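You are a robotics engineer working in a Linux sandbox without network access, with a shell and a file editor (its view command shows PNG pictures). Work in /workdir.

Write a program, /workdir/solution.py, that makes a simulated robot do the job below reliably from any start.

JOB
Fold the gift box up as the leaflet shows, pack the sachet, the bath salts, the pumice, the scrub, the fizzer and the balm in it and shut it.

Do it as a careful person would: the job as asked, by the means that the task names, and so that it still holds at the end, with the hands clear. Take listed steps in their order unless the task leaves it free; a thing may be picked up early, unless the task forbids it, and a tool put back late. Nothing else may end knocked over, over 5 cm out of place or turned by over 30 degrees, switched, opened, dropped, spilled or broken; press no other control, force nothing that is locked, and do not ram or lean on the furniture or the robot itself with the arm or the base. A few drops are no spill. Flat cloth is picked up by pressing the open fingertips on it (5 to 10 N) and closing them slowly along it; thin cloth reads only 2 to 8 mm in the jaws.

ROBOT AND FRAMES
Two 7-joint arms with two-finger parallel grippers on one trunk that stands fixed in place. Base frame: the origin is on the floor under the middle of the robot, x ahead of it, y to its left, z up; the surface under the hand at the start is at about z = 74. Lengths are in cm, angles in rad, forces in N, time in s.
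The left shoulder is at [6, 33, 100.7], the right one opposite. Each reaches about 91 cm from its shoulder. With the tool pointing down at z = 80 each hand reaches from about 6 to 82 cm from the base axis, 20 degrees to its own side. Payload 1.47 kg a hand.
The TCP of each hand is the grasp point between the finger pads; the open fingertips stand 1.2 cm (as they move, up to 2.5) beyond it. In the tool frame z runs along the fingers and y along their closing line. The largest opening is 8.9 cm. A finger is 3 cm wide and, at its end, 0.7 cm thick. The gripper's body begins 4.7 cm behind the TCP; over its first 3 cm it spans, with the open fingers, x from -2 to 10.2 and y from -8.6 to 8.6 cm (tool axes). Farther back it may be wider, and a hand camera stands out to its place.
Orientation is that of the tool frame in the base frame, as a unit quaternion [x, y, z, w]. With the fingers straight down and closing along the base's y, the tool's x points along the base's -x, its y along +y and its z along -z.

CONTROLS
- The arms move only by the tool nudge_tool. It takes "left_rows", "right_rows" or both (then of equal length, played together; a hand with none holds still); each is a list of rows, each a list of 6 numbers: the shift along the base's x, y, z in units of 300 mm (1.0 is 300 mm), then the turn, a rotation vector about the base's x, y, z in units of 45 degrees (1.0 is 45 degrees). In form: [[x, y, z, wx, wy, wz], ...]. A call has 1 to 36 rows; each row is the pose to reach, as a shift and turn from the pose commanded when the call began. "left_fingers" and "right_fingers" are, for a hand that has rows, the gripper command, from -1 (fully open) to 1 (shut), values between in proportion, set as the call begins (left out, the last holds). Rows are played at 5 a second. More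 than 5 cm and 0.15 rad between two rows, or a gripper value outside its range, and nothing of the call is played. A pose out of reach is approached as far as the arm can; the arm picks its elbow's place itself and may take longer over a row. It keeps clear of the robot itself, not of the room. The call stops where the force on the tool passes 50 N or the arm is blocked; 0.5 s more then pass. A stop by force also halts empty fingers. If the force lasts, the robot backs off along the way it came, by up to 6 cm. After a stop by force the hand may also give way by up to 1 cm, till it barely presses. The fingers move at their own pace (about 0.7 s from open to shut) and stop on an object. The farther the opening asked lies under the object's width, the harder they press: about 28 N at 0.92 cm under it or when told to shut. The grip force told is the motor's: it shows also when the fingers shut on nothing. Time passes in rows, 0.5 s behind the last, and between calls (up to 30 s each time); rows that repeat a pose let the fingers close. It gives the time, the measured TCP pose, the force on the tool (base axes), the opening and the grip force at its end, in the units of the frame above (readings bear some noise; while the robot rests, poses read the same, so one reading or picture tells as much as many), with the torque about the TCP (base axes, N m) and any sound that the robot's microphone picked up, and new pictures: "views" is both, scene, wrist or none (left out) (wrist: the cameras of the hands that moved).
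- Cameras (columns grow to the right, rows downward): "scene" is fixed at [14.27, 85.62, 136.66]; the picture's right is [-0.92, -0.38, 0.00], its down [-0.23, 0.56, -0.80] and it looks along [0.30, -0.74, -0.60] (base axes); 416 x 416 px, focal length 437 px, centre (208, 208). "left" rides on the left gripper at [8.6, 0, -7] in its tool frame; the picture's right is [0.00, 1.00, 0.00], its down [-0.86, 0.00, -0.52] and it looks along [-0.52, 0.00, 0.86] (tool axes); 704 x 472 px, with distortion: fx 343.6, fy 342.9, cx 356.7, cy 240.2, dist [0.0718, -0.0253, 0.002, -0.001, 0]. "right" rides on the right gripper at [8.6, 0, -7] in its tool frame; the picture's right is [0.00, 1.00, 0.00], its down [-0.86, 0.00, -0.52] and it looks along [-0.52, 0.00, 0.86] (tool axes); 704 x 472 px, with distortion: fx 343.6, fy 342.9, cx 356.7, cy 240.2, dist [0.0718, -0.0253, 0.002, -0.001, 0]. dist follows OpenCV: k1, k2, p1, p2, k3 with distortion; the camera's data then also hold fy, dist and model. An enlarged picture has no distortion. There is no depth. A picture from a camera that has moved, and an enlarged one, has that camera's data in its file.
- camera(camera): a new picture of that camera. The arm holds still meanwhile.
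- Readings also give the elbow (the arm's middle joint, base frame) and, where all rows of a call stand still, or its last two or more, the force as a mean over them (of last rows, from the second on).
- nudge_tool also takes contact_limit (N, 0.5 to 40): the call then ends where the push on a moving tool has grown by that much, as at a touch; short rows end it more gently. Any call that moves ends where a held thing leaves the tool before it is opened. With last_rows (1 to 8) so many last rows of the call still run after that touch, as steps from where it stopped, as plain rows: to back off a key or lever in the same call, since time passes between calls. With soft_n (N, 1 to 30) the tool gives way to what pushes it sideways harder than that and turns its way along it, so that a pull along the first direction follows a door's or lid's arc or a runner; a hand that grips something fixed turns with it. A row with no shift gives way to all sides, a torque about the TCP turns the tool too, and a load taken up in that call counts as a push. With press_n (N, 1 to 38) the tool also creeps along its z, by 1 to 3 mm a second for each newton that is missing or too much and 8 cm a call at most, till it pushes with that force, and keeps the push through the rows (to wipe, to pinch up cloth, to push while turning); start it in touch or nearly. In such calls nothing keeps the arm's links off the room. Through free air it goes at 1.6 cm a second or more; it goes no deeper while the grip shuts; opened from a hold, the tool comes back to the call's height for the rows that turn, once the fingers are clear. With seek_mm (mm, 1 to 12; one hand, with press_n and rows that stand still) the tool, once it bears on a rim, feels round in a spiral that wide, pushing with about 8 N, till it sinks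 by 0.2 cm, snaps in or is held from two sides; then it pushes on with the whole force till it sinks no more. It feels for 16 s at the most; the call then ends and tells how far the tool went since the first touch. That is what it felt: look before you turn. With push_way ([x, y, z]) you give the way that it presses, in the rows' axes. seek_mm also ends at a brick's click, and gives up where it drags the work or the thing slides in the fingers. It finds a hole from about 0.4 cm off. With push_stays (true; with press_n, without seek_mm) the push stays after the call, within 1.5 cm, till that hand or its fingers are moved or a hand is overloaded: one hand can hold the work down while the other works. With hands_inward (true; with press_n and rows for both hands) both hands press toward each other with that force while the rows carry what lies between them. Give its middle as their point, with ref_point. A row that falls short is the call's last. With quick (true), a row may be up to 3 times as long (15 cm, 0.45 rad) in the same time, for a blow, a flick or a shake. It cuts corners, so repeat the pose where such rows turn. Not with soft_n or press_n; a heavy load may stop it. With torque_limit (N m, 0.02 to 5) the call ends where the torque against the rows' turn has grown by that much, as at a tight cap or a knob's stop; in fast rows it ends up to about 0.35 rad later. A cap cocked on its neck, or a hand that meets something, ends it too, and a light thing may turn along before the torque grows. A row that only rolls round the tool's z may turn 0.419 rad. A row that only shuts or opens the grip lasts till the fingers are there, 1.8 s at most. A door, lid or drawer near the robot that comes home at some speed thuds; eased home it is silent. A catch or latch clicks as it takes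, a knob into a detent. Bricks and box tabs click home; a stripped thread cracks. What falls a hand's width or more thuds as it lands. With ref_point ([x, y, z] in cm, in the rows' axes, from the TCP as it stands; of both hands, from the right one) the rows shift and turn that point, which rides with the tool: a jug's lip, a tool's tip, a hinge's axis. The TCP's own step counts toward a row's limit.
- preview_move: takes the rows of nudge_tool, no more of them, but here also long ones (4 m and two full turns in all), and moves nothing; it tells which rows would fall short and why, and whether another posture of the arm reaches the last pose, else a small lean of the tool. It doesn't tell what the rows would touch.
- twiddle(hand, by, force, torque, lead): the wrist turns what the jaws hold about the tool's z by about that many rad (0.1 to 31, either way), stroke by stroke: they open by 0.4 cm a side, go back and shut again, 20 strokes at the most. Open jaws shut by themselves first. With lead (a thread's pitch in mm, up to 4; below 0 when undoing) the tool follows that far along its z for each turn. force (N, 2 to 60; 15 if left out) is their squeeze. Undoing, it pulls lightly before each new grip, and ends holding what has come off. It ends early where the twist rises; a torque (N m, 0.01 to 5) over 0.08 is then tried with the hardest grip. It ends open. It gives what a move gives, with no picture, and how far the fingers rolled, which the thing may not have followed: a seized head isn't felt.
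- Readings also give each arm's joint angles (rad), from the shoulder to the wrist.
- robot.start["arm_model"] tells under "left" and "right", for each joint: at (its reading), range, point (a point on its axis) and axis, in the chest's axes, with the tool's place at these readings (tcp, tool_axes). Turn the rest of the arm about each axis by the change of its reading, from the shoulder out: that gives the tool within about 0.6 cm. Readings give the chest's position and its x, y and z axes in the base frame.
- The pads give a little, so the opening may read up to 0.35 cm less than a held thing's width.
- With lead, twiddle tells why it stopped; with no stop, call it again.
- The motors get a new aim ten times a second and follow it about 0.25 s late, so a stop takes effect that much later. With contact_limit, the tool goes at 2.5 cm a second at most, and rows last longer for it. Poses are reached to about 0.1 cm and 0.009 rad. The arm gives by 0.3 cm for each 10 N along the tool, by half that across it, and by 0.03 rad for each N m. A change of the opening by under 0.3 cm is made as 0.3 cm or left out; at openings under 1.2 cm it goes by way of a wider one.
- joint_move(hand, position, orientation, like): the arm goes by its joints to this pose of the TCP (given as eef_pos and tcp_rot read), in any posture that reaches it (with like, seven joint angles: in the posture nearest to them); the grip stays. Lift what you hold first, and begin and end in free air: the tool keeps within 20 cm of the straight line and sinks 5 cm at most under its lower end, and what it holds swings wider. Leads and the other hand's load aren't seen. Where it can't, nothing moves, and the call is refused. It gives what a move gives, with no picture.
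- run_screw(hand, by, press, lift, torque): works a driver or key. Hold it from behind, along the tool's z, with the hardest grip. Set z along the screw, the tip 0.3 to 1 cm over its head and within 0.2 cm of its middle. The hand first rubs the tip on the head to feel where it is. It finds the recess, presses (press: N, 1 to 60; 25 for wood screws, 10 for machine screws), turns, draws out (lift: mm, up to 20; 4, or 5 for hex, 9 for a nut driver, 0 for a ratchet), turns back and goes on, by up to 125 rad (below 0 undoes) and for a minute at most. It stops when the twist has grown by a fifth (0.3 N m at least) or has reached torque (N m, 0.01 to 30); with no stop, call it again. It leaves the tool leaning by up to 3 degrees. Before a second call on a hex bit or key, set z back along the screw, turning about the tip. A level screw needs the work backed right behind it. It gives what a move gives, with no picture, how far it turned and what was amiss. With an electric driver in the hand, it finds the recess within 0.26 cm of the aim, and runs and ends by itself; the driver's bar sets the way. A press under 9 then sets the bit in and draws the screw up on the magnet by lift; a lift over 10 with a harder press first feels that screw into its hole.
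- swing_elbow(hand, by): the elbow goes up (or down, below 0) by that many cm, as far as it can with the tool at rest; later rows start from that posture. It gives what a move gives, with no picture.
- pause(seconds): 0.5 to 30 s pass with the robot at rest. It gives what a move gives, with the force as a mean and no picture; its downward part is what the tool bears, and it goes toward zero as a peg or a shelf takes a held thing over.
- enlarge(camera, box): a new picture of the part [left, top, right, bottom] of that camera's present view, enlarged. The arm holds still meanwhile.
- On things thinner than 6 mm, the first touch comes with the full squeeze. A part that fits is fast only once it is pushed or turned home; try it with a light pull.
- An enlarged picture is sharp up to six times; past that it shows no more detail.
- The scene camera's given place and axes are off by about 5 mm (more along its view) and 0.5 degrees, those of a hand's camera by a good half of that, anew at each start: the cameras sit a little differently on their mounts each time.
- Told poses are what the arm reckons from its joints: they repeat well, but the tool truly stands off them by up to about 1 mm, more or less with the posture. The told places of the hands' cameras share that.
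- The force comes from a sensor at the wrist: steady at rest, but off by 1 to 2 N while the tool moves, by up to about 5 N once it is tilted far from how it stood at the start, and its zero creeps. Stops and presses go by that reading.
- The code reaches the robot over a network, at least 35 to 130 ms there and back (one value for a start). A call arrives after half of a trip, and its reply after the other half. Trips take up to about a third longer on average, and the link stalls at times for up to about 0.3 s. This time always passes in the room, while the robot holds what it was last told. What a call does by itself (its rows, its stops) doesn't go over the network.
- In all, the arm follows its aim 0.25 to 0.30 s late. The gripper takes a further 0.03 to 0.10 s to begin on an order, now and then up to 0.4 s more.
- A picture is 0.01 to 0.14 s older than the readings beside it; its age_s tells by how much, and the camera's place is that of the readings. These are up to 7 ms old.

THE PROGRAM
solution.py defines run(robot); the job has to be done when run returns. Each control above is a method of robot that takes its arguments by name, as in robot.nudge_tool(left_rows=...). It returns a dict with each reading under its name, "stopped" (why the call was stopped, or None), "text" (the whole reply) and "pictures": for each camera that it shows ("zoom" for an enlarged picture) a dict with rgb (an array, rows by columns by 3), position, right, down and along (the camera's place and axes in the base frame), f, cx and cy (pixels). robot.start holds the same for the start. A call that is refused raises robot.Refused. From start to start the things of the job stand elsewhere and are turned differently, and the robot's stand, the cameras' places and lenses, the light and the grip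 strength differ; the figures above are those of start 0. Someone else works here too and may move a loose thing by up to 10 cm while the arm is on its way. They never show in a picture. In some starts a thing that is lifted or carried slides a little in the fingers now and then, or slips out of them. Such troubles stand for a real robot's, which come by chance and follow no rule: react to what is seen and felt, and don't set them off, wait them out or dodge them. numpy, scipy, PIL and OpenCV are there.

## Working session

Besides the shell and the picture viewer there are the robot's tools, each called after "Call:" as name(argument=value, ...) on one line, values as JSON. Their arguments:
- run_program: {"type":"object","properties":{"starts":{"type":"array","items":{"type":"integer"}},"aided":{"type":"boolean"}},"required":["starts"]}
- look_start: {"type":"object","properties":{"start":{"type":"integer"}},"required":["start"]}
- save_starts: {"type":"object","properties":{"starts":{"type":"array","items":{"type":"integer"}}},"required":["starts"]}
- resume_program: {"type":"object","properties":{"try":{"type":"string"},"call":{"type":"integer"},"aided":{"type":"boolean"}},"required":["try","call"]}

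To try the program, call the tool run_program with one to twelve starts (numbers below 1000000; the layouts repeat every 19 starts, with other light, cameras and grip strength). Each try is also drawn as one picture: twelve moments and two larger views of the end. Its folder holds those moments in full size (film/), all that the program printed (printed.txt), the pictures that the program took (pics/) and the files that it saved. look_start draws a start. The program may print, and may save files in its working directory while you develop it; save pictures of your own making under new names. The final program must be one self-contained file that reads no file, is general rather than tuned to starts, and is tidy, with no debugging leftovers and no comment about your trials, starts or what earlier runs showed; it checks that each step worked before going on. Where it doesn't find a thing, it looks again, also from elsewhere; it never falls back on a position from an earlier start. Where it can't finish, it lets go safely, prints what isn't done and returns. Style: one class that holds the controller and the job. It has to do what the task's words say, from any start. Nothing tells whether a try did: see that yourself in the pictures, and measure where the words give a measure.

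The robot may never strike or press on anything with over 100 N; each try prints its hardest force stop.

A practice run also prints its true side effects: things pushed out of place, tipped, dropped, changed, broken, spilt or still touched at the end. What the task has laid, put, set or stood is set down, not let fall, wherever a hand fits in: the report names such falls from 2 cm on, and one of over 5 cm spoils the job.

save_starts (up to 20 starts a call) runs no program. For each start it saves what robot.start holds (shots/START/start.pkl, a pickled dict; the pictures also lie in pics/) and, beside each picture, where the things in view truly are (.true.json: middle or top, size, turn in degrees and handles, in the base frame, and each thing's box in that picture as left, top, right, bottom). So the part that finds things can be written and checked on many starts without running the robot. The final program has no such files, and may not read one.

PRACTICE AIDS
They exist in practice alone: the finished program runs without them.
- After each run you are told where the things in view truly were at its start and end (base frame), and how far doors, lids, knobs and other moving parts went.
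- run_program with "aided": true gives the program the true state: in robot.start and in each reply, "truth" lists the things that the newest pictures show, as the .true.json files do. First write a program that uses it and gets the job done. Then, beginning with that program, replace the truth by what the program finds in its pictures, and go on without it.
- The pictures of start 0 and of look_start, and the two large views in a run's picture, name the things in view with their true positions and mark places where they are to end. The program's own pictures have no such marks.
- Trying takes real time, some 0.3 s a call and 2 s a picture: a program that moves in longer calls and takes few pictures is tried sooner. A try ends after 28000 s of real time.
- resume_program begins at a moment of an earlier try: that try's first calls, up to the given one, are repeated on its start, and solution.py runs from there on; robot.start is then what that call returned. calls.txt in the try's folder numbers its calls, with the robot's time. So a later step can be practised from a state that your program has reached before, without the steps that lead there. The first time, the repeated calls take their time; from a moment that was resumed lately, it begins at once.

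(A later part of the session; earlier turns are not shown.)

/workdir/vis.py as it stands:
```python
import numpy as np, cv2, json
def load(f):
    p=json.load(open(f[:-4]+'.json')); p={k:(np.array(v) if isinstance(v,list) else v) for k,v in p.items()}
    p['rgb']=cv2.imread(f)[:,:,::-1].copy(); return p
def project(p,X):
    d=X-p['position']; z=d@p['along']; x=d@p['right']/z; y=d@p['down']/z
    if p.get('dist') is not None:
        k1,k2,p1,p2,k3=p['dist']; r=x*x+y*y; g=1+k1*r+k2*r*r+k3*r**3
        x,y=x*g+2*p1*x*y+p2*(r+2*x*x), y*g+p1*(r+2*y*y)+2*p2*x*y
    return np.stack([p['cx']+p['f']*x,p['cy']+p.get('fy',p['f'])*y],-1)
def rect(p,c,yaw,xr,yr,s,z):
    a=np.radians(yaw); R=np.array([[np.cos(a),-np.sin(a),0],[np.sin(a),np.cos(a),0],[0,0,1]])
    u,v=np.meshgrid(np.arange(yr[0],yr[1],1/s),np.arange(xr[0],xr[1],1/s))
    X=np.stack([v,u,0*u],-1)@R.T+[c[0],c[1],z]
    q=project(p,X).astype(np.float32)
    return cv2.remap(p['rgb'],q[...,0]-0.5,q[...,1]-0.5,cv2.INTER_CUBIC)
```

```bash
cd /workdir && ls && ls src && cat src/a_head.py src/c_see.py && cat vt.py t1.py
```

```text
e1.py
e2.py
e3.py
e4.py
e5.py
e6.py
e7.py
e8.py
e9.py
last.sh
lib.py
mont.py
ops.py
pics
runs
shots
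solution.py
src
start0
t1.py
v
vis.py
vt.py
a_head.py
c_see.py
"""Fold the gift box, pack the six toiletries into it and shut it.

Lengths are in cm and angles in degrees. The box frame has its origin on the table under the middle of the
base panel, x pointing away from the robot and y toward the lid. Every crease is folded past its final
angle and held, since card springs back, and every step is checked by fitting a model of the card to the
hand cameras' pictures.
"""
import math

import cv2
import numpy as np
from scipy.spatial.transform import Rotation

TABLE = 74.0
CARD = 0.3
SHOULDER = {'left': np.array([6.0, 33.0]), 'right': np.array([6.0, -33.0])}
OPEN = 8.89
PAD = 0.6
NEAR, FAR = -1, 1
SIDE = {NEAR: 'near', FAR: 'far'}


def vec(*values):
    return np.array(values, float)


def sin(angle):
    return math.sin(math.radians(angle))


def cos(angle):
    return math.cos(math.radians(angle))


def wrap(angle, period=360):
    return (angle + period / 2) % period - period / 2


def turn(axis, angle):
    return cv2.Rodrigues(vec(*axis) * math.radians(angle))[0]


def yawed(angle):
    return turn((0, 0, 1), angle)


def reach_of_tips(opening):
    """How far the fingertips stand beyond the TCP; they swing on arcs as the jaws close."""
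    return math.sqrt(5.5 ** 2 - (opening / 2 - 0.9) ** 2) - 3.0


def blank_panels():
    """The flat blank: name -> (parent, point on the crease, direction away from it, convex outline)."""
    def band(y0, y1, half0, half1):
        return [(-half0, y0), (half0, y0), (half1, y1), (-half1, y1)]

    panels = {'base': (None, (0, 0), (0, 1), band(-8.15, 8.15, 9.65, 9.65)),
              'front wall': ('base', (0, -8.15), (0, -1), band(-8.15, -12.95, 9.85, 9.85)),
              'wall top': ('front wall', (0, -12.95), (0, -1), band(-12.95, -13.65, 9.6, 9.6)),
              'inner wall': ('wall top', (0, -13.65), (0, -1), band(-13.65, -18.35, 9.4, 9.1)),
              'back wall': ('base', (0, 8.15), (0, 1), band(8.15, 12.95, 9.7, 9.7)),
              'lid': ('back wall', (0, 12.95), (0, 1), band(12.95, 28.3, 9.2, 9.2)),
              'flap': ('lid', (0, 28.3), (0, 1), band(28.3, 32.3, 8.6, 7.5))}
    for k, side in SIDE.items():
        wall = side + ' wall'
        panels[wall] = ('base', (9.65 * k, 0), (k, 0),
                        [(9.65 * k, -7.85), (14.47 * k, -7.85), (14.47 * k, 7.85), (9.65 * k, 7.85)])
        for end, e, tip in (('front', -1, 13.9), ('back', 1, 13.4)):
            ear = [(10, 7.85), (14.3, 7.85), (14.3, tip - 2), (13.3, tip), (10, tip)]
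            panels[f'{side} {end} ear'] = (wall, (0, 7.8 * e), (0, e), [(x * k, y * e) for x, y in ear])
        wing = [(9.18 + d, 13.6 + 0.27 * d * d) for d in range(5)] + [(13.2, 26.2), (9.18, 27.7)]
        panels[side + ' wing'] = ('lid', (9.18 * k, 0), (k, 0), [(x * k, y) for x, y in wing])
    return panels


PANELS = blank_panels()
PLACE = ('x', 'y', 'yaw')
    # The card as the cameras see it

    def frames(self, state):
        """For each panel, the rotation and shift that take it from the flat blank to the base frame."""
        frames = {}
        for name, (parent, point, (u, v), _) in PANELS.items():
            if parent is None:
                frames[name] = yawed(state['yaw']), vec(state['x'], state['y'], state['z'])
            else:
                (rot, shift), fold = frames[parent], turn((v, -u, 0), state[name])
                pivot = vec(*point, CARD / 2)
                frames[name] = rot @ fold, shift + rot @ (pivot - fold @ pivot)
        return frames

    @staticmethod
    def eye(picture, state):
        """Place and axes of a picture's camera, corrected for how it sits on its mount."""
        axes = np.column_stack([picture['right'], picture['down'], picture['along']])
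        error = vec(*(state.get((picture['camera'], i), 0) for i in range(6)))
        return picture['position'] + axes @ error[:3], axes @ turn(error[3:], 1)

    def project(self, picture, state, points):
        """Base-frame points as directions (x / z, y / z) from the camera."""
        place, axes = self.eye(picture, state)
        seen = (points - place) @ axes
        return seen[..., :2] / np.maximum(seen[..., 2:], 1e-3)

    @staticmethod
    def sample(picture, image, rays):
        """The image's values in a two-dimensional array of directions; nan outside the picture."""
        x, y = np.moveaxis(np.clip(rays, -1.4, 1.4), -1, 0)
        k1, k2, p1, p2, k3 = picture.get('dist', np.zeros(5))
        r = x * x + y * y
        gain = 1 + r * (k1 + r * (k2 + r * k3))
        u = picture['cx'] + picture['f'] * (x * gain + 2 * p1 * x * y + p2 * (r + 2 * x * x))
        v = picture['cy'] + picture.get('fy', picture['f']) * (y * gain + p1 * (r + 2 * y * y) + 2 * p2 * x * y)
        return cv2.remap(image, np.float32(u - 0.5), np.float32(v - 0.5), cv2.INTER_LINEAR,
                         borderValue=(math.nan,) * 3)

    @staticmethod
    def prepared(picture, camera):
        rgb = cv2.GaussianBlur(np.float32(picture['rgb']), (0, 0), 0.8)
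        red, green, blue = cv2.split(rgb)
        picture = {key: np.asarray(value) for key, value in picture.items() if value is not None}
        picture.update(camera=camera, rgb=rgb, contrast=green - red,
                       green=np.minimum(green - red, 2 * (green - blue) + 4) / (green + red + 12))
        return picture

    def first_hit(self, picture, state, frames, rays):
        """Depth of the card along each direction, and whether a green face is met there, not a cut edge."""
        place, axes = self.eye(picture, state)
        ways = np.column_stack([rays, np.ones(len(rays))]) @ axes.T
        depth, face = np.full(len(rays), np.inf), np.zeros(len(rays), bool)
        for name, (rot, shift) in frames.items():
            normals, limits = self.bounds[name]
            rate = ways @ (rot @ normals.T)
            room = limits - normals @ (rot.T @ (place - shift))
            crossing = room / np.where(abs(rate) < 1e-9, 1e-9, rate)
            entry = np.where(rate < 0, crossing, -np.inf)
            first = entry.max(1)
            hit = (first < np.where(rate < 0, np.inf, crossing).min(1)) & (first > 0) & (first < depth)
            depth[hit], face[hit] = first[hit], ~self.cut[name][entry.argmax(1)[hit]]
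        return depth, face

    def rims(self, frames, picked=slice(None), ahead=0.0):
        """Base-frame points on the panels' outlines."""
        index = self.rim_panel[picked]
        rots, shifts = (np.array(part)[index] for part in zip(*frames.values()))
        return np.einsum('nij,nj->ni', rots, self.rim[picked] + ahead * self.rim_way[picked]) + shifts

    def match(self, picture, state, radius):
        """Find the borders of green that the model predicts, each within `radius` pixels along its normal.

        Gives the outline points in view, their normals, where the borders were seen, and which were found.
        """
        frames, pixel = self.frames(state), 1 / picture['f']
        place, axes = self.eye(picture, state)
        points = self.rims(frames)
        rays = self.project(picture, state, points)
        normals = (self.project(picture, state, self.rims(frames, ahead=0.1)) - rays)[:, ::-1] * (1, -1)
        normals /= np.linalg.norm(normals, axis=1, keepdims=True) + 1e-12
        picked = np.flatnonzero(np.isfinite(self.sample(picture, picture['green'], rays[None])[0]))
        points, rays, normals = points[picked], rays[picked], normals[picked]
        depth = (points - place) @ axes[:, 2]
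        (_, ahead), (_, behind), (front, just_ahead), (rear, just_behind) = (
            self.first_hit(picture, state, frames, rays + normals * pixel * step) for step in (2, -2, 0.2, -0.2))
        shown = (ahead != behind) & (ahead == just_ahead) & (behind == just_behind)
        shown &= abs(np.minimum(front, rear) - depth) < 0.4
        picked, rays, normals = picked[shown], rays[shown], (normals * np.where(ahead, 1, -1)[:, None])[shown]
        if not len(picked):
            return picked, normals, rays, np.zeros(0, bool)
        steps = np.arange(-radius - 2, radius + 2.1, 0.5)
        grid = rays[:, None] + normals[:, None] * steps[:, None] * pixel
        green, contrast = (np.nan_to_num(self.sample(picture, picture[key], grid), nan=0.07)
                           for key in ('green', 'contrast'))
        inner, outer = green[:, 8:], green[:, :-8]
        slope = (contrast[:, 5:-3] - contrast[:, 3:-5]).clip(0)
        slope *= (inner > 0.1) & (outer < 0.45 * inner)
        best = (slope * np.exp(-(steps[4:-4] / radius) ** 2)).argmax(1)
        weight = slope ** 3 * (abs(np.arange(slope.shape[1]) - best[:, None]) <= 3)
        offset = weight @ steps[4:-4] / (weight.sum(1) + 1e-9)
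        return picked, normals, rays + normals * offset[:, None] * pixel, slope.max(1) > 2.5

    def fit(self, pictures, state, spreads, radii=(12, 8, 5, 3, 3)):
        """Refine the state's entries named in `spreads` (how far each may be off) against the pictures."""
        state, keys = dict(state), list(spreads)
        spread, guess = vec(*spreads.values()), vec(*(state.setdefault(key, 0.0) for key in keys))
        for radius in radii:
            found = [[part[hit] for part in parts]
                     for *parts, hit in (self.match(picture, state, radius) for picture in pictures)]

            def misses(values):
                trial = {**state, **dict(zip(keys, values))}
                frames = self.frames(trial)
                return np.concatenate([
                    ((self.project(picture, trial, self.rims(frames, picked)) - seen) * normals).sum(1)
                    * picture['f'] for picture, (picked, normals, seen) in zip(pictures, found)])

            values = vec(*(state[key] for key in keys))
            miss = misses(values)
            slopes = np.column_stack([(misses(values + step) - miss) / 0.01 for step in 0.01 * np.eye(len(keys))])
            change = np.zeros(len(keys))
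            for scale in (radius, radius / 2, radius / 3, radius / 4):
                weighted = slopes.T * 0.1 / (1 + ((miss + slopes @ change) / scale) ** 2) ** 2
                change = np.linalg.solve(weighted @ slopes + np.diag(spread ** -2.0),
                                         (guess - values) / spread ** 2 - weighted @ miss)
            state.update(zip(keys, values + change))
        return state

    def support(self, pictures, state, panels=PANELS):
        """How many of these panels' predicted borders the pictures show, and how many they should."""
        chosen = np.isin(self.rim_panel, [list(PANELS).index(name) for name in panels])
        found = np.concatenate([hit[chosen[picked]]
                                for picked, _, _, hit in (self.match(p, state, 2) for p in pictures)])
        return found.sum(), len(found)

    def search(self, pictures, state, span, step, yaws):
        """The place, within `span` of the state's, where the most of the card falls on green."""
        frames = self.frames({**state, 'x': 0, 'y': 0, 'yaw': 0})
        points = self.rims(frames, np.flatnonzero(self.rim[:, 2] > 0)[::4])
        offsets = np.arange(-span, span + 0.01, step)
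        places = vec(*((state['x'] + dx, state['y'] + dy, 0) for dx in offsets for dy in offsets))
        scores = np.zeros((len(yaws), len(places)))
        for picture in pictures:
            votes = cv2.blur(np.float32(np.where(picture['green'] > 0.1, 1, -1)), (5, 5))
            for row, yaw in zip(scores, yaws):
                rays = self.project(picture, state, places[:, None] + points @ yawed(yaw).T)
                row += np.nan_to_num(self.sample(picture, votes, rays)).mean(1)
        i, j = np.unravel_index(scores.argmax(), scores.shape)
        return {**state, 'x': places[j, 0], 'y': places[j, 1], 'yaw': yaws[i]}, scores.max()

    def build_model(self):
        """Each panel as a convex solid, and points along the outlines of both its faces."""
        self.bounds, self.cut, rim, ways, owners = {}, {}, [], [], []
        for index, (name, (_, _, _, outline)) in enumerate(PANELS.items()):
            corners = vec(*outline)
            creases = [(vec(*point), vec(*way)) for other, (parent, point, way, _) in PANELS.items()
                       if parent and name in (other, parent)]
            normals, limits, cut = [(0, 0, 1), (0, 0, -1)], [CARD, 0], [False, False]
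            for a, b in zip(corners, np.roll(corners, -1, 0)):
                length = np.linalg.norm(b - a)
                way = (b - a) / length
                normal = vec(way[1], -way[0])
                normal *= np.sign(normal @ (a - corners.mean(0)))
                crease = any(max(abs((a - point) @ out), abs((b - point) @ out)) < 0.1 for point, out in creases)
                normals.append((*normal, 0))
                limits.append(normal @ a + 0.1 * crease)
                cut.append(not crease)
                for along in np.arange(0.4, length - 0.3, 0.7):
                    rim += [(*(a + way * along + normal * 0.1 * crease), z) for z in (0, CARD)]
                    ways += [(*way, 0)] * 2
                    owners += [index] * 2
            self.bounds[name], self.cut[name] = (vec(*normals), vec(*limits)), np.array(cut)
        self.rim, self.rim_way, self.rim_panel = vec(*rim), vec(*ways), np.array(owners)

import time,glob,sys,json,pickle
exec(open('src/a_head.py').read()+'\n\nclass V:\n'+open('src/c_see.py').read())
import vis
v=V(); v.build_model()
def load(f):
    p=vis.load(f); return v.prepared(p,f.split('_')[-1][:-4])
def flat(x=0,y=0,yaw=0,**k): return {**dict.fromkeys(PANELS,0.0),'x':x,'y':y,'z':74.0,'yaw':yaw,**{a.replace('_',' '):b for a,b in k.items()}}
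def draw(p,st,radius=3,S=1):
    im=cv2.resize(np.uint8(p['rgb'][:,:,::-1]),None,fx=S,fy=S,interpolation=cv2.INTER_CUBIC)
    picked,n,seen,hit=v.match(p,st,radius)
    H,W=p['green'].shape; uv=np.float32(np.dstack(np.meshgrid(np.arange(W),np.arange(H))+(np.zeros((H,W)),)))
    q=v.sample(p,uv,v.project(p,st,v.rims(v.frames(st),picked))[None])[0]
    for (a,b,_),h in zip(q,hit):
        if np.isfinite(a): cv2.circle(im,(int((a+.5)*S),int((b+.5)*S)),1,(255,255,0) if h else (0,0,255),-1)
    return im
def show(ims,cols=3):
    H=max(i.shape[0] for i in ims); W=max(i.shape[1] for i in ims)
    ims=[np.pad(i,((0,H-i.shape[0]),(0,W-i.shape[1]),(0,0))) for i in ims]
    while len(ims)%cols: ims.append(ims[0]*0)
    cv2.imwrite('v/a.png',np.vstack([np.hstack(ims[i:i+cols]) for i in range(0,len(ims),cols)]))
def truth(s):
    for f in sorted(glob.glob(f'shots/{s}/pics/*.true.json')):
        d=json.load(open(f))
        for t in (d if isinstance(d,list) else d['things']):
            if t['name']=='gift box': return t['centre'][:2],t['yaw']
from vt import *
print(len(v.rim))
ims=[]
for s in range(19):
    t=time.time()
    P=[load(f'shots/{s}/pics/000_{c}.png') for c in ('scene','left','right')]
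    st,sc=v.search(P,flat(52,15),30,2.5,np.arange(-180,180,8.0)); t1=time.time()-t
    s2=v.fit(P[:2],st,dict(x=2,y=2,yaw=5))
    print(s,truth(s),round(sc,2),[round(float(st[k]),1) for k in PLACE],[round(float(s2[k]),2) for k in PLACE],v.support(P[:2],s2),round(t1,1),round(time.time()-t-t1,1))
    if s in (0,1,5,8,14,16):
        p=load(f'runs/013_start{s}/pics/004_left.png'); s3=v.fit([p],s2,dict(x=2,y=2,yaw=5,z=0.5)); print('    ',[round(float(s3[k]),2) for k in PLACE+('z',)],v.support([p],s3)); ims.append(draw(p,s3))
show(ims)
```

```bash
cd /workdir && cat lib.py && wc -l ops.py && cat e9.py
```

```text
import numpy as np, cv2, json, math
from scipy.spatial.transform import Rotation as Rot
np.set_printoptions(precision=2, suppress=True, linewidth=200)
A=lambda *a: np.array(a,float)
def rv(v): return Rot.from_rotvec(v).as_matrix()
def Rx(d): return rv([math.radians(d),0,0])
def Ry(d): return rv([0,math.radians(d),0])
def Rz(d): return rv([0,0,math.radians(d)])
DOWN=np.diag([-1.,1,-1])
def tipz(op):
    # how far the fingertips stand beyond the TCP at this opening
    y=3.5465-(8.89-op)/2
    return 1.2+math.sqrt(5.5**2-y*y)-4.2039
class Bot:
    def __init__(s, robot):
        s.r=robot; s.last=robot.start; s.cmd={}; s.truth={}
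        s.take(robot.start)
        for h in ('left','right'): s.sync(h)
    def take(s,r):
        if 'left_eef_pos' in r: s.last=r
        for k in r:
            if 'sound' in k or 'heard' in k: print('SOUND',k,r[k])
        for t in r.get('truth') or []: s.truth[t['name']]=t
        return r
    def pos(s,h): return np.array(s.last[h+'_eef_pos'],float)
    def rot(s,h): return Rot.from_quat(s.last[h+'_tcp_rot']).as_matrix()
    def F(s,h): return np.array(s.last[h+'_contact_force'],float)
    def sync(s,h): s.cmd[h]=(s.pos(h),s.rot(h))
    def move(s, left=None, right=None, step=3.0, astep=0.14, lf=None, rf=None, hold=0, **kw):
        W={h:w for h,w in (('left',left),('right',right)) if w is not None}
        W={h:(w if isinstance(w,list) else [w]) for h,w in W.items()}
        for h,f in (('left',lf),('right',rf)):
            if f is not None and h not in W: W[h]=[s.cmd[h]]
        n=max(len(w) for w in W.values())
        for h in W: W[h]=[s.cmd[h]]+W[h]+[W[h][-1]]*(n-len(W[h]))
        P={h:[] for h in W}
        for i in range(n):
            k=1
            for h,w in W.items():
                k=max(k,math.ceil(np.linalg.norm(w[i+1][0]-w[i][0])/step-1e-6),math.ceil(Rot.from_matrix(w[i+1][1]@w[i][1].T).magnitude()/astep-1e-6))
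            for h,w in W.items():
                d=Rot.from_matrix(w[i+1][1]@w[i][1].T).as_rotvec()
                for j in range(1,k+1): P[h].append((w[i][0]+(w[i+1][0]-w[i][0])*j/k, rv(d*j/k)@w[i][1]))
        for h in P: P[h]+= [P[h][-1]]*hold
        N=len(next(iter(P.values()))); i=0
        views=kw.pop('views',None)
        while i<N:
            m=min(36,N-i)
            while m>1 and any(Rot.from_matrix(p[1]@s.cmd[h][1].T).magnitude()>2.9 for h in P for p in P[h][i:i+m]): m-=1
            a=dict(kw)
            for h in P:
                p0,R0=s.cmd[h]
                a[h+'_rows']=[[*map(float,(p-p0)/30),*map(float,Rot.from_matrix(R@R0.T).as_rotvec()/(math.pi/4))] for p,R in P[h][i:i+m]]
            if i==0:
                if lf is not None: a['left_fingers']=float(1-2*lf/8.89)
                if rf is not None: a['right_fingers']=float(1-2*rf/8.89)
            if views and i+m>=N: a['views']=views
            r=s.take(s.r.nudge_tool(**a))
            if r['stopped']:
                if 'held thing' in r['stopped']:
                    print('   left the tool')
                    for h in P: s.sync(h)
                    i+=max(0,int(r['stopped'].split('row ')[1].split()[0])-2); continue
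                if 'contact_limit' not in a or 'changed by' not in r['stopped']: raise RuntimeError(r['stopped'])
                for h in P: s.sync(h)
                return r
            for h in P:
                s.cmd[h]=P[h][i+m-1]
                e=np.linalg.norm(s.pos(h)-s.cmd[h][0]); ea=Rot.from_matrix(s.rot(h)@s.cmd[h][1].T).magnitude(); f=np.linalg.norm(s.F(h))
                if 'press_n' not in a and (e>0.3+0.08*f or ea>0.03+0.006*f):
                    print('SHORT',h,round(e,2),round(ea,2),r[h+'_joint angles']); s.sync(h)
            i+=m
        return r
    def go(s,h,w,f=None,**kw):
        return s.move(**{h:w, h[0]+'f':f},**kw)
    def rep(s,tag=''):
        print(tag,*[f"| {h[0]} {s.Rb.T@(s.pos(h)+s.rot(h)[:,2]*tipz(s.last[h+'_opening'])-s.c)} e{np.linalg.norm(s.pos(h)-s.cmd[h][0]):.2f} F{(s.Rb.T@A(*s.last.get(h+'_mean force',s.F(h)))).round(1)} o{s.last[h+'_opening']}" for h in ('left','right')])
    def cam(s,c): return s.take(s.r.camera(camera=c))['pictures'][c]
    def zoom(s,c,box): return s.take(s.r.enlarge(camera=c,box=[int(b) for b in box]))['pictures']['zoom']
    def angles(s):
        print('  ANG',*[''.join(w[0] for w in k.split()[2:])+('f' if k.endswith('flap') else '')+':'+str(int(t['now'])) for k,t in sorted(s.truth.items()) if 'now' in t and abs(t['now'])>0], s.truth['gift box']['centre'], s.truth['gift box']['yaw'], s.truth['gift box']['tilt'])
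class Arm:
    def __init__(s,start,h):
        m=start['arm_model'][h]; C=np.array(start['chest axes']).T; c=np.array(start['chest position'])
        s.q0=np.array(m['at']); s.lim=np.array(m['range']); s.pt=np.array(m['point'])@C.T+c; s.ax=np.array(m['axis'])@C.T
        s.ax/=np.linalg.norm(s.ax,axis=1)[:,None]
        s.p0=C@np.array(m['tcp'])+c; s.R0=C@Rot.from_matrix(np.array(m['tool_axes']).T).as_matrix()
    def fk(s,q):
        R=np.eye(3); t=np.zeros(3); P=[]; Z=[]
        for i in range(7):
            p=R@s.pt[i]+t; z=R@s.ax[i]; P.append(p); Z.append(z)
            Q=cv2.Rodrigues(z*(q[i]-s.q0[i]))[0]; R=Q@R; t=Q@(t-p)+p
        return R@s.p0+t,R@s.R0,np.array(P),np.array(Z)
    def ik(s,p,R,q,bias=True,n=60):
        q=np.array(q,float)
        for it in range(n):
            pp,RR,P,Z=s.fk(q)
            e=np.r_[(p-pp)/30,cv2.Rodrigues(R@RR.T)[0].ravel()]
            J=np.r_[np.cross(Z,pp-P).T/30,Z.T]
            Ji=J.T@np.linalg.inv(J@J.T+1e-3*np.eye(6))
            d=Ji@e
            if bias and it<n-10:
                g=np.zeros(7); g[2]=-q[2]*0.5; d+=g-Ji@(J@g)
            q=np.clip(q+d*min(1,0.4/max(1e-9,abs(d).max())),s.lim[:,0]+.05,s.lim[:,1]-.05)
        pp,RR,P,Z=s.fk(q)
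        return q,np.linalg.norm(p-pp)+30*Rot.from_matrix(R@RR.T).magnitude()
    def seed(s,p):
        a=math.atan2(p[1]-s.pt[0][1],p[0]-s.pt[0][0])
        return A(a*s.ax[0][2],0.3,0,1.5,0,1.3,0)
    def solve(s,p,R):
        best=None
        for j7 in (0,-2,2):
            q=s.seed(p); q[6]=j7
            q,e=s.ik(p,R,q)
            if best is None or e<best[1]-0.05: best=(q,e)
        return best
def jmove(b,h,pose):
    a=Arm(b.r.start if 'arm_model' in b.r.start else START0,h); q,e=a.solve(*pose)
    r=b.take(b.r.joint_move(hand=h,position=[float(x) for x in pose[0]],orientation=[float(x) for x in Rot.from_matrix(pose[1]).as_quat()],like=[float(x) for x in q]))
    b.sync(h); print('jmove',h,q,round(e,2),'->',r[h+'_joint angles'],r['stopped'])
def tool(z,x):
    z=A(*z); z/=np.linalg.norm(z); x=A(*x); x=x-z*(x@z); x/=np.linalg.norm(x)
    return np.array([x,np.cross(z,x),z]).T
def tip(p,R,off): return (p-R@A(*off),R)
def boxframe(b):
    g=b.truth['gift box']; c=A(*g['centre']); c[2]=74; yaw=g['yaw']
    T=b.truth
    if 'gift box lid flap' in T and 'gift box inner wall' in T and abs(T['gift box back wall']['now'])<1 and abs(T['gift box front wall']['now'])<1:
        d=A(*T['gift box lid flap']['pivot'])-A(*T['gift box inner wall']['pivot']); yaw=math.degrees(math.atan2(-d[0],d[1]))
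    Rb=Rz(yaw); b.Rb=Rb; b.c=c
    return (lambda *p: c+Rb@A(*p)),Rb
START0={'arm_model': {'left': {'at': [0.47874, -0.10123, 0.0391, 1.92178, 0.00454, 1.31912, -2.62585], 'range': [[-3.05433, 3.05433], [-2.02458, 2.05949], [-3.05433, 3.05433], [-0.05236, 3.15905], [-3.05433, 3.05433], [-1.65806, 3.10669], [-3.05433, 3.05433]], 'point': [[6.0, 33.0, 0.0], [6.0, 33.0, 0.0], [3.37, 34.36, 29.15], [7.91, 31.78, 29.68], [38.42, 14.41, 28.72], [38.42, 14.41, 28.72], [45.04, 10.64, 19.03]], 'axis': [[0.0, 0.0, -1.0], [0.4606, 0.8876, 0.0], [0.0897, -0.0465, -0.9949], [0.4948, 0.869, 0.004], [-0.8425, 0.4786, 0.2473], [0.4939, 0.8695, -0.0004], [-0.0013, 0.0012, 1.0]], 'slides': [False, False, False, False, False, False, False], 'tcp': [45.06, 10.63, 4.05], 'tool_axes': [[-1.0, 0.0008, -0.0013], [0.0008, 1.0, -0.0012], [0.0013, -0.0012, -1.0]]}, 'right': {'at': [-1.59331, -0.45658, 1.27653, 2.04762, 0.4571, 1.26711, 2.64801], 'range': [[-3.05433, 3.05433], [-2.02458, 2.05949], [-3.05433, 3.05433], [-0.05236, 3.15905], [-3.05433, 3.05433], [-1.65806, 3.10669], [-3.05433, 3.05433]], 'point': [[6.0, -33.0, 0.0], [6.0, -33.0, 0.0], [6.29, -20.09, 26.3], [11.28, -21.57, 26.97], [43.52, -35.04, 23.39], [43.52, -35.04, 23.39], [50.21, -38.65, 13.69]], 'axis': [[0.0, 0.0, 1.0], [0.9997, -0.0225, 0.0], [0.0099, 0.4407, 0.8976], [0.3092, 0.8523, -0.4219], [0.8403, -0.4526, -0.2983], [0.474, 0.8805, -0.0007], [0.0003, -0.0009, -1.0]], 'slides': [False, False, False, False, False, False, False], 'tcp': [50.22, -38.66, -1.29], 'tool_axes': [[-1.0, 0.0002, -0.0003], [0.0002, 1.0, -0.0009], [0.0003, -0.0009, -1.0]]}}, 'chest axes': [[1.0, 0.0, 0.0], [0.0, 1.0, 0.0], [0.0, 0.0, 1.0]], 'chest position': [0.0, -0.0, 100.7]}
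def project(p,X):
    d=X-p['position']; z=d@p['along']; x=d@p['right']/z; y=d@p['down']/z
    if p.get('dist') is not None:
        k1,k2,p1,p2,k3=p['dist']; r=x*x+y*y; g=1+k1*r+k2*r*r+k3*r**3
        x,y=x*g+2*p1*x*y+p2*(r+2*x*x), y*g+p1*(r+2*y*y)+2*p2*x*y
    return np.stack([p['cx']+p['f']*x,p['cy']+p.get('fy',p['f'])*y],-1)
379 ops.py
def run(robot):
    s=Job(robot); s.locate('scene')
    s.sweep(); s.tuck()
```

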